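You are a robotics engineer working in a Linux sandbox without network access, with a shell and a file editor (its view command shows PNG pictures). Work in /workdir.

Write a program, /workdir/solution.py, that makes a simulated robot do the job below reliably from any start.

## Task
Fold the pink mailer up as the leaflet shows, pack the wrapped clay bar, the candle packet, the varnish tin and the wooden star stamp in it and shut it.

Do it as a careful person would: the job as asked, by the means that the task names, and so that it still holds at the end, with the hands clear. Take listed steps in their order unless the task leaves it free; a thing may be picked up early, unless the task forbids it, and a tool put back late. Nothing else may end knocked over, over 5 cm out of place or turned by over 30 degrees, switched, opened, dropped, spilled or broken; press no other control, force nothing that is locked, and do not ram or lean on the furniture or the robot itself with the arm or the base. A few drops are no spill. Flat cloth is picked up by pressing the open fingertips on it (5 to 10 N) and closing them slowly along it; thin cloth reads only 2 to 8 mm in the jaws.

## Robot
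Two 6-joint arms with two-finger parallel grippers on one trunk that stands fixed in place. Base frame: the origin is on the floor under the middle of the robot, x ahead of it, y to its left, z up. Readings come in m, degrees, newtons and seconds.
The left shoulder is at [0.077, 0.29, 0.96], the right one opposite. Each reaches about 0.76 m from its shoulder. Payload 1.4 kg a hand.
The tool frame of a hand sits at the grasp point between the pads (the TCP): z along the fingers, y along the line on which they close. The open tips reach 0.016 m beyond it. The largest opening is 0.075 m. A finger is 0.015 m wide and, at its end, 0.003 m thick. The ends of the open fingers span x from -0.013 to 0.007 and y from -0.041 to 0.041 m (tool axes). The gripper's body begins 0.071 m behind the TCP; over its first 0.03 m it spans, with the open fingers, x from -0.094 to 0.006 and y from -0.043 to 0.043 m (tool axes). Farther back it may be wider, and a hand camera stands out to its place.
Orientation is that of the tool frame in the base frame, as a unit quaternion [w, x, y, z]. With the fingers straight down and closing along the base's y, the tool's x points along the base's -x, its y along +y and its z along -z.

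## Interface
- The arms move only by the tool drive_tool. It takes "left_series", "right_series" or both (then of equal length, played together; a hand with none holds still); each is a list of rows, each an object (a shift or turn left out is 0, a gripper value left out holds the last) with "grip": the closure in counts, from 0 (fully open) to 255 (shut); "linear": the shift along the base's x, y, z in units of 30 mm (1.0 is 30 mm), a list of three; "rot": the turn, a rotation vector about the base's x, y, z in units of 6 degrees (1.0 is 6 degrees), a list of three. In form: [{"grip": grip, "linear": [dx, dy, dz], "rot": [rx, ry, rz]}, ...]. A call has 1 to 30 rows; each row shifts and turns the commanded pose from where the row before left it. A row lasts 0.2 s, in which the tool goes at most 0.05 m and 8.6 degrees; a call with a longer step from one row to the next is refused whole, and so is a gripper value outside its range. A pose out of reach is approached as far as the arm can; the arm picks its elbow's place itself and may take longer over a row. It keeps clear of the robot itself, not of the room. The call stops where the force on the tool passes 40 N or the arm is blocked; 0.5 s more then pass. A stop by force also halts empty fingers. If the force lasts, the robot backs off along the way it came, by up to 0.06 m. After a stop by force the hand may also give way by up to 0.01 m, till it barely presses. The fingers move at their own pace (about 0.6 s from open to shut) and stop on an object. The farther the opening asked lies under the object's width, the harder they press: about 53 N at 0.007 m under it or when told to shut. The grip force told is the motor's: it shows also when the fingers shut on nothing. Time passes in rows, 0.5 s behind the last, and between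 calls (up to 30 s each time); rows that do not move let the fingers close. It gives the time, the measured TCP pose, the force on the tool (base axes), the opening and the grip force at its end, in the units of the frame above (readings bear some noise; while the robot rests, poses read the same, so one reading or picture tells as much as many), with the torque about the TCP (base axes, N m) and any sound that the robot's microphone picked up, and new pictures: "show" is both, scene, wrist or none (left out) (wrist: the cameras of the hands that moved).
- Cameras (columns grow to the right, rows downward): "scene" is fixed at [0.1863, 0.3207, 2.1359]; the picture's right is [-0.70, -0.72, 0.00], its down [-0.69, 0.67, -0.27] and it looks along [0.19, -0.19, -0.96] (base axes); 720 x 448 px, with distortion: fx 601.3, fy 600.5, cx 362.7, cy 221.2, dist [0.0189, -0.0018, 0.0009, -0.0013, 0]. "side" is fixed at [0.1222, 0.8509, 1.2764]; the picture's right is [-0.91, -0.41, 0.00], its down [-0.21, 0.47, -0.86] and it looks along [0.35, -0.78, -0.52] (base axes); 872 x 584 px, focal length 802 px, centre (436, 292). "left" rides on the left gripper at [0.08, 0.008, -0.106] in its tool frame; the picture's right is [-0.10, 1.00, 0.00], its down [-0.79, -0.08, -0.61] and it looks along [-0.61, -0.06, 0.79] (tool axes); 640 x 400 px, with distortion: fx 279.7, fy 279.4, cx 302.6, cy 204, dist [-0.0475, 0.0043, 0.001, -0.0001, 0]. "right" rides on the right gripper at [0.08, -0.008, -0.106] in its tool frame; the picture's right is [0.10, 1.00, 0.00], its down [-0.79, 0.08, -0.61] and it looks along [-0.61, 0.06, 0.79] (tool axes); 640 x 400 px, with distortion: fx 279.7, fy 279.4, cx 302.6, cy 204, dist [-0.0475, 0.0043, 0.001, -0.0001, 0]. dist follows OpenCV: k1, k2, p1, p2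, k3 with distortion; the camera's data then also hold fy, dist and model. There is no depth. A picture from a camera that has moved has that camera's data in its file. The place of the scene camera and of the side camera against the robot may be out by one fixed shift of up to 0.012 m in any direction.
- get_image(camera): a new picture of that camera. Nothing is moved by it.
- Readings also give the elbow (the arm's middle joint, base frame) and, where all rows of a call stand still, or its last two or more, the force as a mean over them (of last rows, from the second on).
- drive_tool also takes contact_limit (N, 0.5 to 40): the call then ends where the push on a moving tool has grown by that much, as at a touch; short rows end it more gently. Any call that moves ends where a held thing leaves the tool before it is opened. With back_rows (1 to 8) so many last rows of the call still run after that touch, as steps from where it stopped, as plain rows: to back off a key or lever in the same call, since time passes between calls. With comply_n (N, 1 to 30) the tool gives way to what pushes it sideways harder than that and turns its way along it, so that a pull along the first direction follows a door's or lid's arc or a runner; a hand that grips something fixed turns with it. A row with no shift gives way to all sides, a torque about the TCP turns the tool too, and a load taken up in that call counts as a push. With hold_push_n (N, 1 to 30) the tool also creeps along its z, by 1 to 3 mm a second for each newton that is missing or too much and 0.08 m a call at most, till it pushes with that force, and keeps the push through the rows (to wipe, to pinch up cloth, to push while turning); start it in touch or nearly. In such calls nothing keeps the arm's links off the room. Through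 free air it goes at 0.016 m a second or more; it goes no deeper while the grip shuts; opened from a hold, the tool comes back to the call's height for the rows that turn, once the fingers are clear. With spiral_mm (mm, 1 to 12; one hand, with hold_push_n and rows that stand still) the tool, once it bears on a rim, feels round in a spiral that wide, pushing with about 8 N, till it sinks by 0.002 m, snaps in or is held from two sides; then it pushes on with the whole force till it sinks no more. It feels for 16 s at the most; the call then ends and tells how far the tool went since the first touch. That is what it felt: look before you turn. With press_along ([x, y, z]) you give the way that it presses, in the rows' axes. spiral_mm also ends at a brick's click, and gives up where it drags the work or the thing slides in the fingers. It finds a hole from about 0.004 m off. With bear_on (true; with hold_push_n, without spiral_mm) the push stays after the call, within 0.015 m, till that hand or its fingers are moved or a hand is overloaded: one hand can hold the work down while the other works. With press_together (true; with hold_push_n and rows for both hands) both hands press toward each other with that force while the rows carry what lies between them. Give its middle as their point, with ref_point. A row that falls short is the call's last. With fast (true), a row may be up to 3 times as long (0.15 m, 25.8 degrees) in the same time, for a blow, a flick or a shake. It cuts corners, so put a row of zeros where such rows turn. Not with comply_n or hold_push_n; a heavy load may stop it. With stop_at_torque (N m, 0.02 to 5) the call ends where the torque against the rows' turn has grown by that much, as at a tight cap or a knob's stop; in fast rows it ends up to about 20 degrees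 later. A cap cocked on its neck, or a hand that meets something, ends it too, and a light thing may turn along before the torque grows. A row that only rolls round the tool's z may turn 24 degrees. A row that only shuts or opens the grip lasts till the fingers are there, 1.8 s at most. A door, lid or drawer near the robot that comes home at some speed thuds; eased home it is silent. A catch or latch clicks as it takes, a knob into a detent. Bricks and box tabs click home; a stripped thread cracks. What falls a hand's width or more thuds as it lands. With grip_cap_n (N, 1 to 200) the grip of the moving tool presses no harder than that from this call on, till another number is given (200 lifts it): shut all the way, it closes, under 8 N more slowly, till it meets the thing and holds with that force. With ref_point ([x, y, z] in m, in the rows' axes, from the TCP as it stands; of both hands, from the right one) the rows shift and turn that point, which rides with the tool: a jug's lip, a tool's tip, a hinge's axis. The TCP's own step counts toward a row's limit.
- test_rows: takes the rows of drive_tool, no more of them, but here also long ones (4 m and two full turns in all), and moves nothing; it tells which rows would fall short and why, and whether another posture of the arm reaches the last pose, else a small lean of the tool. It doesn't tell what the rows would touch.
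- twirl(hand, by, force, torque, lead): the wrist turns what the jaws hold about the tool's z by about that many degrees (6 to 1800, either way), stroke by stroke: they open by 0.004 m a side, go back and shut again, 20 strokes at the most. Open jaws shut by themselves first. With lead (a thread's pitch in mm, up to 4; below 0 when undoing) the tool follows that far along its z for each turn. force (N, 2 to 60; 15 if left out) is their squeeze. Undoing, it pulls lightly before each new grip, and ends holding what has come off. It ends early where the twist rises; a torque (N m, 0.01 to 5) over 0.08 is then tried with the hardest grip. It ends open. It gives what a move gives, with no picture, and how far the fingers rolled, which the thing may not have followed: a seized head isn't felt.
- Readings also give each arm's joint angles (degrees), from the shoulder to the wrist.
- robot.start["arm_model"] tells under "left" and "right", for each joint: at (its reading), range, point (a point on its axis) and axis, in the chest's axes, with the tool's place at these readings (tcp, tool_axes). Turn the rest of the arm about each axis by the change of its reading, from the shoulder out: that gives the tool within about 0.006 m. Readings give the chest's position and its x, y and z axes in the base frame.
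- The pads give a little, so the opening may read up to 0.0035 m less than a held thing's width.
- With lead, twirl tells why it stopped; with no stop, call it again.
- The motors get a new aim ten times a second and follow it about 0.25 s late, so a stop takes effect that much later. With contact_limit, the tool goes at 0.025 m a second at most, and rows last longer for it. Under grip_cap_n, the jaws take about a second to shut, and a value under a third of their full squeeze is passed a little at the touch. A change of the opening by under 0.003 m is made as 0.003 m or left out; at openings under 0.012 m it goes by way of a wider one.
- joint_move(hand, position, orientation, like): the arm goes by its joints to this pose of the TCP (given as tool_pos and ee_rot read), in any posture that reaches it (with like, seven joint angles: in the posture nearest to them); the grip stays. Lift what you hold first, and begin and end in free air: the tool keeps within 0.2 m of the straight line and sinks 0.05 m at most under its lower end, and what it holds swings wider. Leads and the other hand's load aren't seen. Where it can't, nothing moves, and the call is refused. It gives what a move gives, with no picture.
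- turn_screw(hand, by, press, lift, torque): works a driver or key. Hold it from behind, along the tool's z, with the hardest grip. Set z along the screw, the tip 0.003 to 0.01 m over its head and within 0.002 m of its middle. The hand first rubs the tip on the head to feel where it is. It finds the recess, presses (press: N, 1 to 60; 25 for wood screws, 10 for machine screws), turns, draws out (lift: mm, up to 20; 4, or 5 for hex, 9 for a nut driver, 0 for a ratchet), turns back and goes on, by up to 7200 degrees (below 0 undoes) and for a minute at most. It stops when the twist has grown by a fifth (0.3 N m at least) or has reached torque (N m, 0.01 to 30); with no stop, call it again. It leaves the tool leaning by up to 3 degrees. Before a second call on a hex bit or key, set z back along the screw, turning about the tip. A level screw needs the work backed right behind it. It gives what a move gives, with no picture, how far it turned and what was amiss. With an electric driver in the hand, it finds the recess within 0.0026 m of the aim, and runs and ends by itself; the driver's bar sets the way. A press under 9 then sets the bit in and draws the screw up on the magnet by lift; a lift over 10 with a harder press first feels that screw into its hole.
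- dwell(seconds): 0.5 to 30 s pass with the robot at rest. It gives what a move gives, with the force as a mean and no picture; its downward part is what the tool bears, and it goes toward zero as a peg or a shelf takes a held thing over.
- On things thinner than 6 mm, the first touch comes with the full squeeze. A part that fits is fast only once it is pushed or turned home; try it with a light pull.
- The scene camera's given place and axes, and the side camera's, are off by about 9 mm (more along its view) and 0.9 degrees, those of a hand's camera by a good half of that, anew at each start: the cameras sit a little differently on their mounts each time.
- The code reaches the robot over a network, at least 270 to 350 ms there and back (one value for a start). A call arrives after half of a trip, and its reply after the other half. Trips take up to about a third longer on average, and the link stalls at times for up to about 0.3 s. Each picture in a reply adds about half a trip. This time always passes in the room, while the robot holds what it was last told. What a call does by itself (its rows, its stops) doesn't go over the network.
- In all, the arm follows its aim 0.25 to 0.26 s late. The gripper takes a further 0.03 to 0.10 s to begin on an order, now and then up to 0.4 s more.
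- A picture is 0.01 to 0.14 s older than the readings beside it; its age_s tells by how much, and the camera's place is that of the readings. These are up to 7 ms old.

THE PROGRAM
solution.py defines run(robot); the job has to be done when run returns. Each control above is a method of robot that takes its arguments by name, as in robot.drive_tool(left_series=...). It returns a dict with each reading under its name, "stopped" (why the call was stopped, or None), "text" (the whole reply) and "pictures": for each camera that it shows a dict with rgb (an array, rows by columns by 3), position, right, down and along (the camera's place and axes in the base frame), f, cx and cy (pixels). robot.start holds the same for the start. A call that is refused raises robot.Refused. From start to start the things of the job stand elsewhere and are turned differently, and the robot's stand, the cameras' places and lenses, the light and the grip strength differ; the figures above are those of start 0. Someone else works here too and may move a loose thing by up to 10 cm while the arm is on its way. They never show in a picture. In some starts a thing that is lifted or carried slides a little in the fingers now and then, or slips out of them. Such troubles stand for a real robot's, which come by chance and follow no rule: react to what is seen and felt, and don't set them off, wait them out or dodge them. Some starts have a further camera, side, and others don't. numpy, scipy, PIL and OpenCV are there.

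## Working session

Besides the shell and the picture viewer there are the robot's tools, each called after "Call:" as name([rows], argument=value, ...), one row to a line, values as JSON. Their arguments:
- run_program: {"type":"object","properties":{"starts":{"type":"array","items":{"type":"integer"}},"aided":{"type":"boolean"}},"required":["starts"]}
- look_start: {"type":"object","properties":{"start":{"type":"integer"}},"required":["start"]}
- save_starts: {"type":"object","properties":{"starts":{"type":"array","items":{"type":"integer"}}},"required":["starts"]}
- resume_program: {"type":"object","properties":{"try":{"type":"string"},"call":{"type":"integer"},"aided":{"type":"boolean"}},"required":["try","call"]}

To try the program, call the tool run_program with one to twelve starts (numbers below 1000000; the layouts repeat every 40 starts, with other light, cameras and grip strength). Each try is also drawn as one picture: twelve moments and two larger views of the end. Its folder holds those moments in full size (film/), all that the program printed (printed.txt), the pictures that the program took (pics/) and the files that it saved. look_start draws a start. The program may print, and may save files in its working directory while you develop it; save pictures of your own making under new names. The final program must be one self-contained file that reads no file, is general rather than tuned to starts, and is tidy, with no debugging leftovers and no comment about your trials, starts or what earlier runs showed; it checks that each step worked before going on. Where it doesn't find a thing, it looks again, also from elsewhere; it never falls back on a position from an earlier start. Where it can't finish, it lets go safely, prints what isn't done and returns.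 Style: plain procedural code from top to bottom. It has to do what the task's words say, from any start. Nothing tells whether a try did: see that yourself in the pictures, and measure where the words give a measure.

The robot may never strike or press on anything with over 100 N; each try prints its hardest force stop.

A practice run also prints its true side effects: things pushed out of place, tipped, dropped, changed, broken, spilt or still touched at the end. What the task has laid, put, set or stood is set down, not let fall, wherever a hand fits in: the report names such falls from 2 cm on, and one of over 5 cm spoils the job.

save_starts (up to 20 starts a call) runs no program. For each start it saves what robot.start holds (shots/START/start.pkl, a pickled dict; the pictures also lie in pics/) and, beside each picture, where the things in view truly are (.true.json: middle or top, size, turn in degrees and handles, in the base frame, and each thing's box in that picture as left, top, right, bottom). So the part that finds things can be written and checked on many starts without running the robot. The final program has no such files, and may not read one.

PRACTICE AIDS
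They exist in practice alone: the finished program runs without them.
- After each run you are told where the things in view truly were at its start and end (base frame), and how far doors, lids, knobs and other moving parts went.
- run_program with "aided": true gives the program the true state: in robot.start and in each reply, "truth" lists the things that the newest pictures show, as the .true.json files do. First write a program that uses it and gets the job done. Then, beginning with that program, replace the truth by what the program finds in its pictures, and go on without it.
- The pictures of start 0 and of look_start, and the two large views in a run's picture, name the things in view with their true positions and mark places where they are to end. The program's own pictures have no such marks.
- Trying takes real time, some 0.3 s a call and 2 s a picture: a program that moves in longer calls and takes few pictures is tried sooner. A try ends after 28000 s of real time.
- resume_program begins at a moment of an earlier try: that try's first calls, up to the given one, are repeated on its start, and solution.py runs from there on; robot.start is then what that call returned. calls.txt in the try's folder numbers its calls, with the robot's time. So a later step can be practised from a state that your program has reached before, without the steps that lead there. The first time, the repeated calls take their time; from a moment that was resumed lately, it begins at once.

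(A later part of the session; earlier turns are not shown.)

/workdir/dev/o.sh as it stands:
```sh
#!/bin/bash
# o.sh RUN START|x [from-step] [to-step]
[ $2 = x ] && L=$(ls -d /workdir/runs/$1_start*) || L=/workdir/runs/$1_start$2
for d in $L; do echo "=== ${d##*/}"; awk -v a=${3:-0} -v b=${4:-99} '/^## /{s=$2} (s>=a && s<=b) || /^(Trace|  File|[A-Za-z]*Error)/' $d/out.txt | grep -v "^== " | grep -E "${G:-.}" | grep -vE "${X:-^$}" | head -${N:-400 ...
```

Call:
run_program(starts=[218,219,220,221,222,223,225,226,227,228,229,230], aided=true)

```text
start 218: the program ran to its end; ended at 1250 s after 651 calls; force stops 0; side effects: none; picture: runs/099_start218/film.png
truly, at the start (base frame, m): pink mailer middle [0.329, -0.093, 0.741], turned -121.0 degrees; wrapped clay bar middle [0.485, 0.214, 0.749], turned 21.0 degrees; pink mailer inside top [0.332, -0.095, 0.743], turned -121.0 degrees; candle packet middle [0.334, 0.141, 0.749], turned -89.0 degrees; varnish tin middle [0.456, -0.411, 0.749], turned 22.0 degrees; wooden star stamp middle [0.34, -0.361, 0.749], turned -55.0 degrees; pink mailer left front ear middle [0.315, 0.049, 0.741], turned to -0.0 degrees (shut 90.0, open 0.0); pink mailer front wall middle [0.255, -0.05, 0.741], turned to 0.0 degrees (shut 90.0, open 0.0); pink mailer left outer wall middle [0.392, 0.013, 0.741], turned to -0.0 degrees (shut 90.0, open 0.0); pink mailer left wall top middle [0.408, 0.041, 0.741], turned to 0.0 degrees (shut 90.0, open 0.0); pink mailer left inner wall middle [0.425, 0.069, 0.741], turned to 0.0 degrees (shut 90.0, open 0.0); pink mailer left back ear middle [0.46, -0.038, 0.741], turned to 0.0 degrees (shut 90.0, open 0.0); pink mailer right front ear middle [0.197, -0.149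, 0.741], turned to -0.0 degrees (shut 90.0, open 0.0); pink mailer back wall middle [0.403, -0.137, 0.741], turned to -0.0 degrees (shut 90.0, open 0.0); pink mailer right outer wall middle [0.266, -0.199, 0.741], turned to -0.0 degrees (shut 90.0, open 0.0); pink mailer right wall top middle [0.249, -0.227, 0.741], turned to 0.0 degrees (shut 90.0, open 0.0)
truly, at the end (base frame, m): pink mailer middle [0.44, -0.006, 0.741], turned -68.0 degrees; wrapped clay bar middle [0.449, 0.033, 0.752], turned 112.0 degrees; pink mailer inside top [0.444, -0.004, 0.743], turned -68.0 degrees; candle packet middle [0.406, 0.015, 0.752], turned 111.0 degrees; varnish tin middle [0.477, -0.036, 0.752], turned 63.0 degrees; wooden star stamp middle [0.427, -0.055, 0.752], turned 21.0 degrees; roller hand crank middle [0.394, 0.639, 0.761], turned -82.0 degrees
truly, parts that move: pink mailer left front ear turns from 90 (shut) to 0 (open) degrees: -0 at the start, -18.7 to 172 on the way, 89.5 at the end; pink mailer front wall turns from 90 (shut) to 0 (open) degrees: 0 at the start, -0.1 to 143.4 on the way, 89.4 at the end; pink mailer left outer wall turns from 90 (shut) to 0 (open) degrees: -0 at the start, -0 to 90.4 on the way, 89.5 at the end; pink mailer left wall top turns from 90 (shut) to 0 (open) degrees: 0 at the start, 0 to 99.5 on the way, 90.2 at the end; pink mailer left inner wall turns from 90 (shut) to 0 (open) degrees: 0 at the start, 0 to 100.4 on the way, 89.1 at the end; pink mailer left back ear turns from 90 (shut) to 0 (open) degrees: 0 at the start, -0.8 to 149.2 on the way, 89.5 at the end; pink mailer right front ear turns from 90 (shut) to 0 (open) degrees: -0 at the start, -18.7 to 172 on the way, 89.5 at the end; pink mailer back wall turns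 from 90 (shut) to 0 (open) degrees: -0 at the start, -0 to 140.2 on the way, 90.9 at the end

start 219: the program ran to its end; ended at 1257 s after 661 calls; force stops 0; side effects: none; picture: runs/099_start219/film.png
truly, at the start (base frame, m): pink mailer middle [0.513, -0.039, 0.741], turned 123.0 degrees; wrapped clay bar middle [0.367, 0.19, 0.749], turned 53.0 degrees; pink mailer inside top [0.509, -0.041, 0.743], turned 123.0 degrees; candle packet middle [0.564, 0.179, 0.749], turned 4.0 degrees; varnish tin middle [0.264, -0.389, 0.749], turned 164.0 degrees; wooden star stamp middle [0.426, -0.32, 0.749], turned 180.0 degrees; pink mailer right lid wing middle [0.312, -0.045, 0.741], turned to 0.0 degrees (shut 90.0, open 0.0); pink mailer right back ear middle [0.379, 0.011, 0.741], turned to 0.0 degrees (shut 90.0, open 0.0); pink mailer tuck flap middle [0.302, -0.176, 0.741], turned to -0.0 degrees (shut 90.0, open 0.0); pink mailer right inner wall middle [0.41, 0.119, 0.741], turned to 0.0 degrees (shut 90.0, open 0.0); pink mailer right wall top middle [0.428, 0.092, 0.741], turned to 0.0 degrees (shut 90.0, open 0.0); pink mailer left lid wing middle [0.426, -0.219, 0.741], turned to 0.0 degrees (shut 90.0, open 0.0); pink mailer lid middle [0.37, -0.132, 0.741], turned to -0.0 degrees (shut 90.0, open 0.0); pink mailer right outer wall middle [0.446, 0.064, 0.741], turned to -0.0 degrees (shut 90.0, open 0.0); pink mailer back wall middle [0.44, -0.086, 0.741], turned to -0.0 degrees (shut 90.0, open 0.0); pink mailer left back ear middle [0.504, -0.181, 0.741], turned to 0.0 degrees (shut 90.0, open 0.0)
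truly, at the end (base frame, m): pink mailer middle [0.426, 0.001, 0.741], turned -68.0 degrees; wrapped clay bar middle [0.434, 0.036, 0.752], turned 113.0 degrees; pink mailer inside top [0.43, 0.002, 0.743], turned -68.0 degrees; candle packet middle [0.394, 0.019, 0.752], turned 106.0 degrees; varnish tin middle [0.464, -0.032, 0.752], turned -102.0 degrees; wooden star stamp middle [0.416, -0.052, 0.752], turned -69.0 degrees
truly, parts that move: pink mailer right lid wing turns from 90 (shut) to 0 (open) degrees: 0 at the start, 0 to 172 on the way, 99.7 at the end; pink mailer right back ear turns from 90 (shut) to 0 (open) degrees: 0 at the start, -7.3 to 149.7 on the way, 89.5 at the end; pink mailer tuck flap turns from 90 (shut) to 0 (open) degrees: -0 at the start, -4.4 to 133 on the way, 88.1 at the end; pink mailer right inner wall turns from 90 (shut) to 0 (open) degrees: 0 at the start, 0 to 106.5 on the way, 89.7 at the end; pink mailer right wall top turns from 90 (shut) to 0 (open) degrees: 0 at the start, 0 to 99.4 on the way, 89.7 at the end; pink mailer left lid wing turns from 90 (shut) to 0 (open) degrees: 0 at the start, 0 to 172 on the way, 103.1 at the end; pink mailer lid turns from 90 (shut) to 0 (open) degrees: -0 at the start, -61 to 91.5 on the way, 91.5 at the end; pink mailer right outer wall turns from 90 (shut) to 0 (open) degrees: -0 at the start, -0 to 90.4 on the way, 89.5 at the end

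start 220: the program ran to its end; ended at 1489 s after 775 calls; force stops 1, the hardest at 40 N; side effects: none; picture: runs/099_start220/film.png
truly, at the start (base frame, m): pink mailer middle [0.416, -0.089, 0.741], turned -99.0 degrees; wrapped clay bar middle [0.344, 0.26, 0.749], turned -151.0 degrees; pink mailer inside top [0.42, -0.09, 0.743], turned -99.0 degrees; candle packet middle [0.558, 0.123, 0.749], turned -131.0 degrees; varnish tin middle [0.432, -0.368, 0.749], turned -175.0 degrees; wooden star stamp middle [0.506, -0.332, 0.749], turned 168.0 degrees; pink mailer left front ear middle [0.351, 0.038, 0.741], turned to -0.0 degrees (shut 90.0, open 0.0); pink mailer left inner wall middle [0.446, 0.097, 0.741], turned to 0.0 degrees (shut 90.0, open 0.0); pink mailer left wall top middle [0.441, 0.065, 0.741], turned to 0.0 degrees (shut 90.0, open 0.0); pink mailer left outer wall middle [0.436, 0.033, 0.741], turned to -0.0 degrees (shut 90.0, open 0.0); pink mailer right front ear middle [0.315, -0.189, 0.741], turned to -0.0 degrees (shut 90.0, open 0.0); pink mailer right wall top middle [0.392, -0.243, 0.741], turned to 0.0 degrees (shut 90.0, open 0.0); pink mailer front wall middle [0.332, -0.076, 0.741], turned to 0.0 degrees (shut 90.0, open 0.0); pink mailer right inner wall middle [0.387, -0.275, 0.741], turned to 0.0 degrees (shut 90.0, open 0.0); pink mailer right outer wall middle [0.397, -0.21, 0.741], turned to -0.0 degrees (shut 90.0, open 0.0); pink mailer left back ear middle [0.518, 0.011, 0.741], turned to 0.0 degrees (shut 90.0, open 0.0)
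truly, at the end (base frame, m): pink mailer middle [0.45, 0.004, 0.741], turned -67.0 degrees; wrapped clay bar middle [0.458, 0.043, 0.752], turned -67.0 degrees; pink mailer inside top [0.453, 0.005, 0.743], turned -67.0 degrees; candle packet middle [0.408, 0.023, 0.752], turned -67.0 degrees; varnish tin middle [0.484, -0.031, 0.752], turned -99.0 degrees; wooden star stamp middle [0.437, -0.049, 0.752], turned -157.0 degrees; roller hand crank middle [0.444, 0.638, 0.761], turned -82.0 degrees; roller side plate middle [0.56, 0.669, 0.758], turned -90.0 degrees; cheek rest middle [0.56, 0.665, 0.746], turned -90.0 degrees
truly, parts that move: pink mailer left front ear turns from 90 (shut) to 0 (open) degrees: -0 at the start, -17.8 to 168.6 on the way, 89.5 at the end; pink mailer left inner wall turns from 90 (shut) to 0 (open) degrees: 0 at the start, 0 to 102.2 on the way, 88.6 at the end; pink mailer left wall top turns from 90 (shut) to 0 (open) degrees: 0 at the start, -0.1 to 99 on the way, 90.7 at the end; pink mailer left outer wall turns from 90 (shut) to 0 (open) degrees: -0 at the start, -0.3 to 90.4 on the way, 89.5 at the end; pink mailer right front ear turns from 90 (shut) to 0 (open) degrees: -0 at the start, -17.8 to 172 on the way, 89.5 at the end; pink mailer right wall top turns from 90 (shut) to 0 (open) degrees: 0 at the start, -0.1 to 99.5 on the way, 88.7 at the end; pink mailer front wall turns from 90 (shut) to 0 (open) degrees: 0 at the start, 0 to 143 on the way, 89.4 at the end; pink mailer right inner wall turns from 90 (shut) to 0 (open) degrees: 0 at the start, 0 to 105.1 on the way, 90.6 at the end

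start 221: the program ran to its end; ended at 1300 s after 650 calls; force stops 0; side effects: none; picture: runs/099_start221/film.png
truly, at the start (base frame, m): pink mailer middle [0.429, 0.08, 0.741], turned 106.0 degrees; wrapped clay bar middle [0.248, 0.319, 0.749], turned -41.0 degrees; pink mailer inside top [0.425, 0.079, 0.743], turned 106.0 degrees; candle packet middle [0.344, 0.371, 0.749], turned -175.0 degrees; varnish tin middle [0.252, -0.403, 0.749], turned 136.0 degrees; wooden star stamp middle [0.445, -0.278, 0.749], turned -178.0 degrees; pink mailer left lid wing middle [0.294, -0.067, 0.741], turned to 0.0 degrees (shut 90.0, open 0.0); pink mailer right back ear middle [0.315, 0.167, 0.741], turned to 0.0 degrees (shut 90.0, open 0.0); pink mailer right outer wall middle [0.394, 0.198, 0.741], turned to -0.0 degrees (shut 90.0, open 0.0); pink mailer right wall top middle [0.385, 0.23, 0.741], turned to 0.0 degrees (shut 90.0, open 0.0); pink mailer left back ear middle [0.38, -0.054, 0.741], turned to 0.0 degrees (shut 90.0, open 0.0); pink mailer right inner wall middle [0.376, 0.261, 0.741], turned to 0.0 degrees (shut 90.0, open 0.0); pink mailer right lid wing middle [0.235, 0.132, 0.741], turned to 0.0 degrees (shut 90.0, open 0.0); pink mailer back wall middle [0.346, 0.056, 0.741], turned to -0.0 degrees (shut 90.0, open 0.0); pink mailer right front ear middle [0.478, 0.214, 0.741], turned to -0.0 degrees (shut 90.0, open 0.0); pink mailer lid middle [0.265, 0.032, 0.741], turned to -0.0 degrees (shut 90.0, open 0.0)
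truly, at the end (base frame, m): pink mailer middle [0.44, -0.001, 0.741], turned -68.0 degrees; wrapped clay bar middle [0.447, 0.037, 0.752], turned -68.0 degrees; pink mailer inside top [0.444, 0.0, 0.743], turned -68.0 degrees; candle packet middle [0.407, 0.021, 0.752], turned 104.0 degrees; varnish tin middle [0.479, -0.032, 0.752], turned -131.0 degrees; wooden star stamp middle [0.431, -0.052, 0.752], turned -68.0 degrees; roller hand crank middle [0.344, 0.689, 0.761], turned -82.0 degrees; roller side plate middle [0.46, 0.719, 0.758], turned -90.0 degrees; cheek rest middle [0.46, 0.715, 0.746], turned -90.0 degrees
truly, parts that move: pink mailer left lid wing turns from 90 (shut) to 0 (open) degrees: 0 at the start, 0 to 172 on the way, 103.3 at the end; pink mailer right back ear turns from 90 (shut) to 0 (open) degrees: 0 at the start, -1.6 to 151.4 on the way, 89.5 at the end; pink mailer right outer wall turns from 90 (shut) to 0 (open) degrees: -0 at the start, -0 to 90.4 on the way, 89.5 at the end; pink mailer right wall top turns from 90 (shut) to 0 (open) degrees: 0 at the start, 0 to 99.5 on the way, 90.5 at the end; pink mailer left back ear turns from 90 (shut) to 0 (open) degrees: 0 at the start, -8.2 to 151.9 on the way, 89.5 at the end; pink mailer right inner wall turns from 90 (shut) to 0 (open) degrees: 0 at the start, 0 to 100.9 on the way, 88.8 at the end; pink mailer right lid wing turns from 90 (shut) to 0 (open) degrees: 0 at the start, 0 to 172 on the way, 100.3 at the end; pink mailer back wall turns from 90 (shut) to 0 (open) degrees: -0 at the start, -0 to 141.4 on the way, 90.9 at the end

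start 222: the program ran to its end; ended at 1299 s after 683 calls; force stops 1, the hardest at 40 N; side effects: none; picture: runs/099_start222/film.png
truly, at the start (base frame, m): pink mailer middle [0.428, 0.029, 0.741], turned -97.0 degrees; wrapped clay bar middle [0.529, 0.364, 0.749], turned -45.0 degrees; pink mailer inside top [0.432, 0.029, 0.743], turned -97.0 degrees; candle packet middle [0.503, 0.287, 0.749], turned -161.0 degrees; varnish tin middle [0.566, -0.176, 0.749], turned 106.0 degrees; wooden star stamp middle [0.494, -0.242, 0.749], turned 118.0 degrees; roller hand crank middle [0.494, 0.738, 0.761], turned -82.0 degrees; pink mailer left inner wall middle [0.451, 0.216, 0.741], turned to 0.0 degrees (shut 90.0, open 0.0); pink mailer right inner wall middle [0.404, -0.158, 0.741], turned to 0.0 degrees (shut 90.0, open 0.0); roller side plate middle [0.61, 0.769, 0.758], turned -90.0 degrees; cheek rest middle [0.61, 0.765, 0.746], turned -90.0 degrees; pink mailer left wall top middle [0.447, 0.184, 0.741], turned to 0.0 degrees (shut 90.0, open 0.0); pink mailer right wall top middle [0.408, -0.126, 0.741], turned to 0.0 degrees (shut 90.0, open 0.0); pink mailer left front ear middle [0.358, 0.154, 0.741], turned to -0.0 degrees (shut 90.0, open 0.0)
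truly, at the end (base frame, m): pink mailer middle [0.436, -0.012, 0.741], turned -71.0 degrees; wrapped clay bar middle [0.446, 0.025, 0.752], turned -69.0 degrees; pink mailer inside top [0.439, -0.011, 0.743], turned -71.0 degrees; candle packet middle [0.403, 0.008, 0.752], turned -77.0 degrees; varnish tin middle [0.47, -0.046, 0.752], turned 166.0 degrees; wooden star stamp middle [0.423, -0.065, 0.752], turned 109.0 degrees; roller hand crank middle [0.494, 0.738, 0.761], turned -82.0 degrees
truly, parts that move: pink mailer left inner wall turns from 90 (shut) to 0 (open) degrees: 0 at the start, 0 to 111.7 on the way, 95.8 at the end; pink mailer right inner wall turns from 90 (shut) to 0 (open) degrees: 0 at the start, 0 to 108.3 on the way, 90.2 at the end; pink mailer left wall top turns from 90 (shut) to 0 (open) degrees: 0 at the start, 0 to 88.4 on the way, 83.4 at the end; pink mailer right wall top turns from 90 (shut) to 0 (open) degrees: 0 at the start, 0 to 99.4 on the way, 89.1 at the end; pink mailer left front ear turns from 90 (shut) to 0 (open) degrees: -0 at the start, -17.6 to 172 on the way, 89.5 at the end; pink mailer left outer wall turns from 90 (shut) to 0 (open) degrees: -0 at the start, -0 to 90.5 on the way, 89.6 at the end; pink mailer front wall turns from 90 (shut) to 0 (open) degrees: 0 at the start, 0 to 142.9 on the way, 89.4 at the end; pink mailer back wall turns from 90 (shut) to 0 (open) degrees: -0 at the start, -0 to 140.7 on the way, 90.9 at the end

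start 223: the program ran to its end; ended at 1248 s after 639 calls; force stops 0; side effects: none; picture: runs/099_start223/film.png
truly, at the start (base frame, m): pink mailer middle [0.498, -0.072, 0.741], turned 0.0 degrees; wrapped clay bar middle [0.332, 0.279, 0.749], turned -163.0 degrees; pink mailer inside top [0.498, -0.068, 0.743], turned 0.0 degrees; candle packet middle [0.566, 0.349, 0.749], turned -116.0 degrees; varnish tin middle [0.495, -0.44, 0.749], turned 81.0 degrees; wooden star stamp middle [0.436, -0.322, 0.749], turned -140.0 degrees; pink mailer left lid wing middle [0.396, 0.1, 0.741], turned to 0.0 degrees (shut 90.0, open 0.0); pink mailer left inner wall middle [0.31, -0.071, 0.741], turned to 0.0 degrees (shut 90.0, open 0.0); pink mailer left wall top middle [0.342, -0.071, 0.741], turned to 0.0 degrees (shut 90.0, open 0.0); pink mailer left front ear middle [0.383, -0.156, 0.741], turned to -0.0 degrees (shut 90.0, open 0.0); pink mailer left outer wall middle [0.375, -0.071, 0.741], turned to -0.0 degrees (shut 90.0, open 0.0); pink mailer left back ear middle [0.384, 0.013, 0.741], turned to 0.0 degrees (shut 90.0, open 0.0); pink mailer lid middle [0.499, 0.098, 0.741], turned to -0.0 degrees (shut 90.0, open 0.0); pink mailer tuck flap middle [0.5, 0.179, 0.741], turned to -0.0 degrees (shut 90.0, open 0.0); pink mailer front wall middle [0.497, -0.158, 0.741], turned to 0.0 degrees (shut 90.0, open 0.0); pink mailer back wall middle [0.499, 0.014, 0.741], turned to -0.0 degrees (shut 90.0, open 0.0)
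truly, at the end (base frame, m): pink mailer middle [0.432, 0.005, 0.741], turned -68.0 degrees; wrapped clay bar middle [0.439, 0.044, 0.752], turned -66.0 degrees; pink mailer inside top [0.436, 0.006, 0.743], turned -68.0 degrees; candle packet middle [0.399, 0.025, 0.752], turned -75.0 degrees; varnish tin middle [0.465, -0.031, 0.752], turned 118.0 degrees; wooden star stamp middle [0.423, -0.047, 0.752], turned -67.0 degrees; roller hand crank middle [0.444, 0.638, 0.761], turned -82.0 degrees; roller side plate middle [0.56, 0.669, 0.758], turned -90.0 degrees; cheek rest middle [0.56, 0.665, 0.746], turned -90.0 degrees
truly, parts that move: pink mailer left lid wing turns from 90 (shut) to 0 (open) degrees: 0 at the start, 0 to 172 on the way, 103.2 at the end; pink mailer left inner wall turns from 90 (shut) to 0 (open) degrees: 0 at the start, 0 to 106.5 on the way, 91.2 at the end; pink mailer left wall top turns from 90 (shut) to 0 (open) degrees: 0 at the start, 0 to 99.6 on the way, 88.1 at the end; pink mailer left front ear turns from 90 (shut) to 0 (open) degrees: -0 at the start, -20 to 172 on the way, 89.5 at the end; pink mailer left outer wall turns from 90 (shut) to 0 (open) degrees: -0 at the start, -0 to 90.4 on the way, 89.5 at the end; pink mailer left back ear turns from 90 (shut) to 0 (open) degrees: 0 at the start, -6.8 to 150.9 on the way, 89.5 at the end; pink mailer lid turns from 90 (shut) to 0 (open) degrees: -0 at the start, -61.1 to 91.5 on the way, 91.5 at the end; pink mailer tuck flap turns from 90 (shut) to 0 (open) degrees: -0 at the start, -4.4 to 131.3 on the way, 88.1 at the end

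start 225: the program ran to its end; ended at 1281 s after 671 calls; force stops 0; side effects: none; picture: runs/099_start225/film.png
truly, at the start (base frame, m): pink mailer middle [0.369, -0.062, 0.741], turned -17.0 degrees; wrapped clay bar middle [0.212, 0.202, 0.749], turned -49.0 degrees; pink mailer inside top [0.37, -0.058, 0.743], turned -17.0 degrees; candle packet middle [0.29, 0.376, 0.749], turned -154.0 degrees; varnish tin middle [0.378, -0.442, 0.749], turned -126.0 degrees; wooden star stamp middle [0.385, -0.265, 0.749], turned 66.0 degrees; pink mailer left lid wing middle [0.32, 0.132, 0.741], turned to 0.0 degrees (shut 90.0, open 0.0); pink mailer left back ear middle [0.283, 0.053, 0.741], turned to 0.0 degrees (shut 90.0, open 0.0); pink mailer front wall middle [0.343, -0.144, 0.741], turned to 0.0 degrees (shut 90.0, open 0.0); pink mailer lid middle [0.418, 0.101, 0.741], turned to -0.0 degrees (shut 90.0, open 0.0); pink mailer back wall middle [0.394, 0.02, 0.741], turned to -0.0 degrees (shut 90.0, open 0.0); pink mailer right front ear middle [0.454, -0.176, 0.741], turned to -0.0 degrees (shut 90.0, open 0.0); pink mailer left outer wall middle [0.251, -0.026, 0.741], turned to -0.0 degrees (shut 90.0, open 0.0); pink mailer left front ear middle [0.234, -0.109, 0.741], turned to -0.0 degrees (shut 90.0, open 0.0); pink mailer left wall top middle [0.219, -0.016, 0.741], turned to 0.0 degrees (shut 90.0, open 0.0); pink mailer tuck flap middle [0.442, 0.178, 0.741], turned to -0.0 degrees (shut 90.0, open 0.0)
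truly, at the end (base frame, m): pink mailer middle [0.423, 0.0, 0.741], turned -70.0 degrees; wrapped clay bar middle [0.429, 0.036, 0.752], turned -70.0 degrees; pink mailer inside top [0.426, 0.002, 0.743], turned -70.0 degrees; candle packet middle [0.39, 0.022, 0.752], turned -71.0 degrees; varnish tin middle [0.454, -0.036, 0.752], turned -76.0 degrees; wooden star stamp middle [0.411, -0.053, 0.752], turned 110.0 degrees; roller hand crank middle [0.344, 0.689, 0.761], turned -82.0 degrees; roller side plate middle [0.46, 0.719, 0.758], turned -90.0 degrees; cheek rest middle [0.46, 0.715, 0.746], turned -90.0 degrees
truly, parts that move: pink mailer left lid wing turns from 90 (shut) to 0 (open) degrees: 0 at the start, 0 to 172 on the way, 103.3 at the end; pink mailer left back ear turns from 90 (shut) to 0 (open) degrees: 0 at the start, -3 to 151.1 on the way, 89.5 at the end; pink mailer front wall turns from 90 (shut) to 0 (open) degrees: 0 at the start, -0.1 to 142.6 on the way, 89.4 at the end; pink mailer lid turns from 90 (shut) to 0 (open) degrees: -0 at the start, -62 to 91.5 on the way, 91.5 at the end; pink mailer back wall turns from 90 (shut) to 0 (open) degrees: -0 at the start, -0 to 141.6 on the way, 90.9 at the end; pink mailer right front ear turns from 90 (shut) to 0 (open) degrees: -0 at the start, -16.7 to 172 on the way, 89.5 at the end; pink mailer left outer wall turns from 90 (shut) to 0 (open) degrees: -0 at the start, -0.3 to 90.4 on the way, 89.5 at the end; pink mailer left front ear turns from 90 (shut) to 0 (open) degrees: -0 at the start, -16.7 to 172 on the way, 89.5 at the end

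start 226: the program ran to its end; ended at 1257 s after 657 calls; force stops 1, the hardest at 40 N; side effects: none; picture: runs/099_start226/film.png
truly, at the start (base frame, m): pink mailer middle [0.386, -0.062, 0.741], turned -104.0 degrees; wrapped clay bar middle [0.35, 0.214, 0.749], turned -166.0 degrees; pink mailer inside top [0.39, -0.063, 0.743], turned -104.0 degrees; candle packet middle [0.539, 0.119, 0.749], turned -176.0 degrees; varnish tin middle [0.47, -0.339, 0.749], turned 107.0 degrees; wooden star stamp middle [0.568, -0.314, 0.749], turned 101.0 degrees; pink mailer left front ear middle [0.332, 0.07, 0.741], turned to -0.0 degrees (shut 90.0, open 0.0); pink mailer front wall middle [0.303, -0.041, 0.741], turned to 0.0 degrees (shut 90.0, open 0.0); pink mailer left outer wall middle [0.416, 0.057, 0.741], turned to -0.0 degrees (shut 90.0, open 0.0); pink mailer left wall top middle [0.424, 0.089, 0.741], turned to 0.0 degrees (shut 90.0, open 0.0); pink mailer left inner wall middle [0.432, 0.121, 0.741], turned to 0.0 degrees (shut 90.0, open 0.0); pink mailer right front ear middle [0.276, -0.153, 0.741], turned to -0.0 degrees (shut 90.0, open 0.0); pink mailer left back ear middle [0.496, 0.029, 0.741], turned to 0.0 degrees (shut 90.0, open 0.0); pink mailer back wall middle [0.47, -0.083, 0.741], turned to -0.0 degrees (shut 90.0, open 0.0); pink mailer right outer wall middle [0.357, -0.181, 0.741], turned to -0.0 degrees (shut 90.0, open 0.0); pink mailer right wall top middle [0.349, -0.213, 0.741], turned to 0.0 degrees (shut 90.0, open 0.0)
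truly, at the end (base frame, m): pink mailer middle [0.438, 0.001, 0.741], turned -68.0 degrees; wrapped clay bar middle [0.445, 0.039, 0.752], turned -68.0 degrees; pink mailer inside top [0.441, 0.003, 0.743], turned -68.0 degrees; candle packet middle [0.401, 0.021, 0.752], turned -73.0 degrees; varnish tin middle [0.476, -0.031, 0.752], turned 128.0 degrees; wooden star stamp middle [0.424, -0.051, 0.752], turned -158.0 degrees; roller hand crank middle [0.444, 0.638, 0.761], turned -82.0 degrees; roller side plate middle [0.56, 0.669, 0.758], turned -90.0 degrees; cheek rest middle [0.56, 0.665, 0.746], turned -90.0 degrees
truly, parts that move: pink mailer left front ear turns from 90 (shut) to 0 (open) degrees: -0 at the start, -10.8 to 172 on the way, 89.5 at the end; pink mailer front wall turns from 90 (shut) to 0 (open) degrees: 0 at the start, -0.1 to 142.5 on the way, 89.4 at the end; pink mailer left outer wall turns from 90 (shut) to 0 (open) degrees: -0 at the start, -0 to 90.4 on the way, 89.5 at the end; pink mailer left wall top turns from 90 (shut) to 0 (open) degrees: 0 at the start, 0 to 99.4 on the way, 88.2 at the end; pink mailer left inner wall turns from 90 (shut) to 0 (open) degrees: 0 at the start, 0 to 105.9 on the way, 91.1 at the end; pink mailer right front ear turns from 90 (shut) to 0 (open) degrees: -0 at the start, -10.8 to 169.5 on the way, 89.5 at the end; pink mailer left back ear turns from 90 (shut) to 0 (open) degrees: 0 at the start, -0.7 to 148.5 on the way, 89.5 at the end; pink mailer back wall turns from 90 (shut) to 0 (open) degrees: -0 at the start, -0 to 141 on the way, 91 at the end

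start 227: the program ran to its end; ended at 1277 s after 654 calls; force stops 0; side effects: none; picture: runs/099_start227/film.png
truly, at the start (base frame, m): pink mailer middle [0.395, -0.176, 0.741], turned -56.0 degrees; wrapped clay bar middle [0.448, 0.209, 0.749], turned -82.0 degrees; pink mailer inside top [0.399, -0.174, 0.743], turned -56.0 degrees; candle packet middle [0.365, 0.207, 0.749], turned 179.0 degrees; varnish tin middle [0.542, -0.438, 0.749], turned 87.0 degrees; wooden star stamp middle [0.317, -0.49, 0.749], turned -43.0 degrees; pink mailer left inner wall middle [0.29, -0.021, 0.741], turned to 0.0 degrees (shut 90.0, open 0.0); pink mailer left wall top middle [0.308, -0.047, 0.741], turned to 0.0 degrees (shut 90.0, open 0.0); pink mailer left outer wall middle [0.326, -0.075, 0.741], turned to -0.0 degrees (shut 90.0, open 0.0); pink mailer left back ear middle [0.401, -0.034, 0.741], turned to 0.0 degrees (shut 90.0, open 0.0); pink mailer left front ear middle [0.261, -0.129, 0.741], turned to -0.0 degrees (shut 90.0, open 0.0); pink mailer front wall middle [0.324, -0.225, 0.741], turned to 0.0 degrees (shut 90.0, open 0.0); pink mailer right front ear middle [0.39, -0.319, 0.741], turned to -0.0 degrees (shut 90.0, open 0.0); pink mailer left lid wing middle [0.479, 0.005, 0.741], turned to 0.0 degrees (shut 90.0, open 0.0); pink mailer right outer wall middle [0.464, -0.278, 0.741], turned to -0.0 degrees (shut 90.0, open 0.0); pink mailer back wall middle [0.467, -0.128, 0.741], turned to -0.0 degrees (shut 90.0, open 0.0)
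truly, at the end (base frame, m): pink mailer middle [0.441, 0.004, 0.741], turned -69.0 degrees; wrapped clay bar middle [0.453, 0.04, 0.752], turned 111.0 degrees; pink mailer inside top [0.445, 0.005, 0.743], turned -69.0 degrees; candle packet middle [0.414, 0.023, 0.752], turned -78.0 degrees; varnish tin middle [0.48, -0.03, 0.752], turned 129.0 degrees; wooden star stamp middle [0.429, -0.05, 0.752], turned 21.0 degrees; roller hand crank middle [0.444, 0.589, 0.761], turned -82.0 degrees; roller side plate middle [0.56, 0.619, 0.758], turned -90.0 degrees; cheek rest middle [0.56, 0.615, 0.746], turned -90.0 degrees
truly, parts that move: pink mailer left inner wall turns from 90 (shut) to 0 (open) degrees: 0 at the start, 0 to 107.6 on the way, 91.9 at the end; pink mailer left wall top turns from 90 (shut) to 0 (open) degrees: 0 at the start, 0 to 99.6 on the way, 87.4 at the end; pink mailer left outer wall turns from 90 (shut) to 0 (open) degrees: -0 at the start, -0 to 90.4 on the way, 89.5 at the end; pink mailer left back ear turns from 90 (shut) to 0 (open) degrees: 0 at the start, -2.2 to 146.5 on the way, 89.5 at the end; pink mailer left front ear turns from 90 (shut) to 0 (open) degrees: -0 at the start, -0.8 to 169 on the way, 89.5 at the end; pink mailer front wall turns from 90 (shut) to 0 (open) degrees: 0 at the start, -0.9 to 134.2 on the way, 89.4 at the end; pink mailer right front ear turns from 90 (shut) to 0 (open) degrees: -0 at the start, -1 to 172 on the way, 89.5 at the end; pink mailer left lid wing turns from 90 (shut) to 0 (open) degrees: 0 at the start, 0 to 172 on the way, 103.3 at the end

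start 228: the program ran to its end; ended at 1246 s after 628 calls; force stops 0; side effects: none; picture: runs/099_start228/film.png
truly, at the start (base frame, m): pink mailer middle [0.454, -0.072, 0.741], turned 24.0 degrees; wrapped clay bar middle [0.645, 0.224, 0.749], turned -123.0 degrees; pink mailer inside top [0.452, -0.068, 0.743], turned 24.0 degrees; candle packet middle [0.487, 0.376, 0.749], turned 13.0 degrees; varnish tin middle [0.592, -0.219, 0.749], turned 82.0 degrees; wooden star stamp middle [0.47, -0.333, 0.749], turned -48.0 degrees; roller hand crank middle [0.494, 0.738, 0.761], turned -82.0 degrees; pink mailer left front ear middle [0.382, -0.196, 0.741], turned to -0.0 degrees (shut 90.0, open 0.0); pink mailer tuck flap middle [0.353, 0.158, 0.741], turned to -0.0 degrees (shut 90.0, open 0.0); pink mailer left inner wall middle [0.281, -0.147, 0.741], turned to -0.0 degrees (shut 90.0, open 0.0); roller side plate middle [0.61, 0.769, 0.758], turned -90.0 degrees; cheek rest middle [0.61, 0.765, 0.746], turned -90.0 degrees; pink mailer left wall top middle [0.311, -0.134, 0.741], turned to -0.0 degrees (shut 90.0, open 0.0); pink mailer left outer wall middle [0.341, -0.121, 0.741], turned to -0.0 degrees (shut 90.0, open 0.0)
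truly, at the end (base frame, m): pink mailer middle [0.422, -0.004, 0.741], turned -69.0 degrees; wrapped clay bar middle [0.428, 0.032, 0.752], turned -69.0 degrees; pink mailer inside top [0.425, -0.003, 0.743], turned -69.0 degrees; candle packet middle [0.39, 0.018, 0.752], turned 104.0 degrees; varnish tin middle [0.455, -0.04, 0.752], turned 135.0 degrees; wooden star stamp middle [0.41, -0.057, 0.752], turned 21.0 degrees; roller hand crank middle [0.494, 0.738, 0.761], turned -82.0 degrees
truly, parts that move: pink mailer left front ear turns from 90 (shut) to 0 (open) degrees: -0 at the start, -11.1 to 172 on the way, 89.5 at the end; pink mailer tuck flap turns from 90 (shut) to 0 (open) degrees: -0 at the start, -2.9 to 133.1 on the way, 88.1 at the end; pink mailer left inner wall turns from 90 (shut) to 0 (open) degrees: -0 at the start, -0 to 110.7 on the way, 90.9 at the end; pink mailer left wall top turns from 90 (shut) to 0 (open) degrees: -0 at the start, -0 to 99.6 on the way, 88.4 at the end; pink mailer left outer wall turns from 90 (shut) to 0 (open) degrees: -0 at the start, -0.1 to 90.4 on the way, 89.5 at the end; pink mailer left back ear turns from 90 (shut) to 0 (open) degrees: 0 at the start, -7 to 153.3 on the way, 89.5 at the end; pink mailer back wall turns from 90 (shut) to 0 (open) degrees: -0 at the start, -0 to 140.9 on the way, 90.9 at the end; pink mailer left lid wing turns from 90 (shut) to 0 (open) degrees: 0 at the start, 0 to 172 on the way, 103.2 at the end

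start 229: the program ran to its end; ended at 1357 s after 679 calls; force stops 2, the hardest at 40 N; side effects: none; picture: runs/099_start229/film.png
truly, at the start (base frame, m): pink mailer middle [0.264, -0.199, 0.741], turned -101.0 degrees; wrapped clay bar middle [0.417, 0.064, 0.749], turned 51.0 degrees; pink mailer inside top [0.268, -0.2, 0.743], turned -101.0 degrees; candle packet middle [0.305, 0.114, 0.749], turned 67.0 degrees; varnish tin middle [0.458, -0.477, 0.749], turned 43.0 degrees; wooden star stamp middle [0.351, -0.401, 0.749], turned 46.0 degrees; pink mailer left wall top middle [0.294, -0.046, 0.741], turned to 0.0 degrees (shut 90.0, open 0.0); pink mailer left inner wall middle [0.301, -0.014, 0.741], turned to 0.0 degrees (shut 90.0, open 0.0); pink mailer left outer wall middle [0.288, -0.078, 0.741], turned to -0.0 degrees (shut 90.0, open 0.0); pink mailer right inner wall middle [0.227, -0.383, 0.741], turned to 0.0 degrees (shut 90.0, open 0.0); pink mailer right wall top middle [0.234, -0.352, 0.741], turned to 0.0 degrees (shut 90.0, open 0.0); pink mailer left front ear middle [0.203, -0.07, 0.741], turned to -0.0 degrees (shut 90.0, open 0.0); pink mailer right back ear middle [0.325, -0.328, 0.741], turned to 0.0 degrees (shut 90.0, open 0.0); pink mailer right outer wall middle [0.24, -0.319, 0.741], turned to -0.0 degrees (shut 90.0, open 0.0); pink mailer left back ear middle [0.369, -0.103, 0.741], turned to 0.0 degrees (shut 90.0, open 0.0); pink mailer right lid wing middle [0.412, -0.334, 0.741], turned to 0.0 degrees (shut 90.0, open 0.0)
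truly, at the end (base frame, m): pink mailer middle [0.437, 0.001, 0.741], turned -70.0 degrees; wrapped clay bar middle [0.445, 0.037, 0.752], turned 109.0 degrees; pink mailer inside top [0.441, 0.003, 0.743], turned -70.0 degrees; candle packet middle [0.399, 0.02, 0.752], turned 110.0 degrees; varnish tin middle [0.471, -0.033, 0.752], turned 93.0 degrees; wooden star stamp middle [0.425, -0.048, 0.752], turned 109.0 degrees; roller hand crank middle [0.344, 0.539, 0.761], turned -82.0 degrees; roller side plate middle [0.46, 0.569, 0.758], turned -90.0 degrees; cheek rest middle [0.46, 0.565, 0.746], turned -90.0 degrees
truly, parts that move: pink mailer left wall top turns from 90 (shut) to 0 (open) degrees: 0 at the start, -0.1 to 99.2 on the way, 90.2 at the end; pink mailer left inner wall turns from 90 (shut) to 0 (open) degrees: 0 at the start, 0 to 103.3 on the way, 89.1 at the end; pink mailer left outer wall turns from 90 (shut) to 0 (open) degrees: -0 at the start, -0.1 to 90.4 on the way, 89.5 at the end; pink mailer right inner wall turns from 90 (shut) to 0 (open) degrees: 0 at the start, 0 to 107.2 on the way, 90.7 at the end; pink mailer right wall top turns from 90 (shut) to 0 (open) degrees: 0 at the start, 0 to 99.6 on the way, 88.6 at the end; pink mailer left front ear turns from 90 (shut) to 0 (open) degrees: -0 at the start, -11.8 to 172 on the way, 89.5 at the end; pink mailer right back ear turns from 90 (shut) to 0 (open) degrees: 0 at the start, -0.7 to 152.9 on the way, 89.5 at the end; pink mailer right outer wall turns from 90 (shut) to 0 (open) degrees: -0 at the start, -0 to 90.4 on the way, 89.5 at the end

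start 230: the program ran to its end; ended at 1616 s after 884 calls; force stops 0; side effects: none; picture: runs/099_start230/film.png
truly, at the start (base frame, m): pink mailer middle [0.462, -0.069, 0.741], turned 147.0 degrees; wrapped clay bar middle [0.428, 0.216, 0.749], turned -23.0 degrees; pink mailer inside top [0.46, -0.073, 0.743], turned 147.0 degrees; candle packet middle [0.339, 0.2, 0.749], turned 89.0 degrees; varnish tin middle [0.665, -0.344, 0.749], turned 127.0 degrees; wooden star stamp middle [0.427, -0.48, 0.749], turned -126.0 degrees; pink mailer right inner wall middle [0.304, 0.033, 0.741], turned to 0.0 degrees (shut 90.0, open 0.0); pink mailer right wall top middle [0.331, 0.015, 0.741], turned to 0.0 degrees (shut 90.0, open 0.0); pink mailer right outer wall middle [0.359, -0.002, 0.741], turned to -0.0 degrees (shut 90.0, open 0.0); pink mailer right front ear middle [0.412, 0.064, 0.741], turned to -0.0 degrees (shut 90.0, open 0.0); pink mailer right back ear middle [0.32, -0.078, 0.741], turned to 0.0 degrees (shut 90.0, open 0.0); pink mailer right lid wing middle [0.282, -0.157, 0.741], turned to 0.0 degrees (shut 90.0, open 0.0); pink mailer front wall middle [0.509, 0.003, 0.741], turned to 0.0 degrees (shut 90.0, open 0.0); pink mailer lid middle [0.369, -0.212, 0.741], turned to -0.0 degrees (shut 90.0, open 0.0); pink mailer tuck flap middle [0.326, -0.28, 0.741], turned to -0.0 degrees (shut 90.0, open 0.0); pink mailer back wall middle [0.415, -0.142, 0.741], turned to -0.0 degrees (shut 90.0, open 0.0)
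truly, at the end (base frame, m): pink mailer middle [0.429, -0.001, 0.741], turned -89.0 degrees; wrapped clay bar middle [0.454, 0.03, 0.752], turned 91.0 degrees; pink mailer inside top [0.433, -0.001, 0.743], turned -89.0 degrees; candle packet middle [0.405, 0.028, 0.752], turned -89.0 degrees; varnish tin middle [0.452, -0.042, 0.752], turned -178.0 degrees; wooden star stamp middle [0.4, -0.044, 0.752], turned -89.0 degrees; roller hand crank middle [0.444, 0.588, 0.761], turned -82.0 degrees; roller side plate middle [0.56, 0.619, 0.758], turned -90.0 degrees; cheek rest middle [0.56, 0.615, 0.746], turned -90.0 degrees
truly, parts that move: pink mailer right inner wall turns from 90 (shut) to 0 (open) degrees: 0 at the start, 0 to 109.5 on the way, 89.8 at the end; pink mailer right wall top turns from 90 (shut) to 0 (open) degrees: 0 at the start, -0.1 to 99.5 on the way, 89.5 at the end; pink mailer right outer wall turns from 90 (shut) to 0 (open) degrees: -0 at the start, -0 to 90.4 on the way, 89.5 at the end; pink mailer right front ear turns from 90 (shut) to 0 (open) degrees: -0 at the start, -11 to 172 on the way, 89.5 at the end; pink mailer right back ear turns from 90 (shut) to 0 (open) degrees: 0 at the start, -8.3 to 149.4 on the way, 89.5 at the end; pink mailer right lid wing turns from 90 (shut) to 0 (open) degrees: 0 at the start, 0 to 0.1 on the way, 0.1 at the end; pink mailer front wall turns from 90 (shut) to 0 (open) degrees: 0 at the start, 0 to 142.6 on the way, 89.4 at the end; pink mailer lid turns from 90 (shut) to 0 (open) degrees: -0 at the start, -61.9 to 20.3 on the way, -32.4 at the end
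```

```bash
cd /workdir; G="Setback|   at|Not done|folded, packed|stopped|Trace|Error|passed its" W=200 dev/o.sh 099 x | head -120
```

```text
=== 099_start218
Setback: the jaws have missed the candle packet
 at clear_away:2179>park:1362>pick_up:1302
 ! 616 drive_tool stopped in row 4 (right hand): the held thing left the tool
The mailer is folded, packed and shut.
=== 099_start219
 ! 416 drive_tool stopped in row 3 (right hand): the held thing left the tool
The mailer is folded, packed and shut.
=== 099_start220
 ! 149 drive_tool stopped in row 25 (left hand): the force on the tool passed its limit at 40 N 
Setback: the front and back walls do not stand
 at raise_long_walls:1661
Setback: the jaws have missed the front wall
 at raise_long_walls:1643>hold_by_front:1709>pinch:1440
 ! 616 drive_tool stopped in row 9 (right hand): the held thing left the tool
Setback: the star stamp has slipped out of the jaws
 at pack:2204>put_in:1382>carry:1318
The mailer is folded, packed and shut.
=== 099_start221
 ! 612 drive_tool stopped in row 3 (right hand): the held thing left the tool
 ! 616 drive_tool stopped in row 4 (right hand): the held thing left the tool
The mailer is folded, packed and shut.
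=== 099_start222
Setback: the jaws have missed the varnish tin
 at clear_away:2179>park:1362>pick_up:1302
 ! 377 drive_tool stopped in row 10 (right hand): the force on the tool passed its limit at 40 N 
The mailer is folded, packed and shut.
=== 099_start223
 ! 602 drive_tool stopped in row 4 (right hand): the held thing left the tool
The mailer is folded, packed and shut.
=== 099_start225
Setback: the clay bar has slipped out of the jaws
 at pack:2204>put_in:1382>carry:1318
The mailer is folded, packed and shut.
=== 099_start226
 ! 123 drive_tool stopped in row 22 (left hand): the force on the tool passed its limit at 40 N 
The mailer is folded, packed and shut.
=== 099_start227
 ! 379 drive_tool stopped in row 6 (left hand): the held thing left the tool
 ! 444 drive_tool stopped in row 5 (left hand): the held thing left the tool
Setback: the candle packet has slipped out of the jaws
 at pack:2204>put_in:1382>carry:1318
 ! 616 drive_tool stopped in row 4 (right hand): the held thing left the tool
 ! 626 drive_tool stopped in row 3 (right hand): the held thing left the tool
The mailer is folded, packed and shut.
=== 099_start228
The mailer is folded, packed and shut.
=== 099_start229
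 ! 132 drive_tool stopped in row 16 (left hand): the force on the tool passed its limit at 40 N 
 ! 133 drive_tool stopped in row 5 (left hand): the force on the tool passed its limit at 40 N 
Setback: a move was cut short: stopped in row 5 (left hand): the force on the tool passed its limit at 40 N 
 at lay_blank:2191>slide_blank:1528>cut_short:323
The mailer is folded, packed and shut.
=== 099_start230
Setback: the clay bar does not lie clear of the walls
 at pack:2208
Setback: there is no way to move the clay bar
 at pack:2200>park:1362>pick_up:1276>plan_parking:1358
Setback: the clay bar cannot be gripped as it lies
 at check_contents:2213>pack:2204>put_in:1377>pick_up:1276>plan_packing:1371
Setback: there is no way to move the clay bar
 at check_contents:2213>pack:2200>park:1362>pick_up:1276>plan_parking:1358
Setback: there is no way to move the clay bar
 at check_contents:2213>pack:2200>park:1362>pick_up:1276>plan_parking:1358
Setback: there is no way to move the clay bar
 at check_contents:2213>pack:2200>park:1362>pick_up:1276>plan_parking:1358
Setback: there is no way to move the clay bar
 at check_contents:2213>pack:2200>park:1362>pick_up:1276>plan_parking:1358
Not done: see that all four things are in; fold the lid's flaps; shut the lid
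```

```bash
cd /workdir; W=220 dev/o.sh 099 230 16 17 | head -150; wc -l src/*.py
```

```text
=== 099_start230
   394 src/a_core.py
   217 src/a_shape.py
   267 src/b_see.py
   112 src/b_things.py
   207 src/c_survey.py
   188 src/c_things.py
   571 src/d_fold.py
   192 src/e_lid.py
   118 src/f_run.py
  2266 total
```

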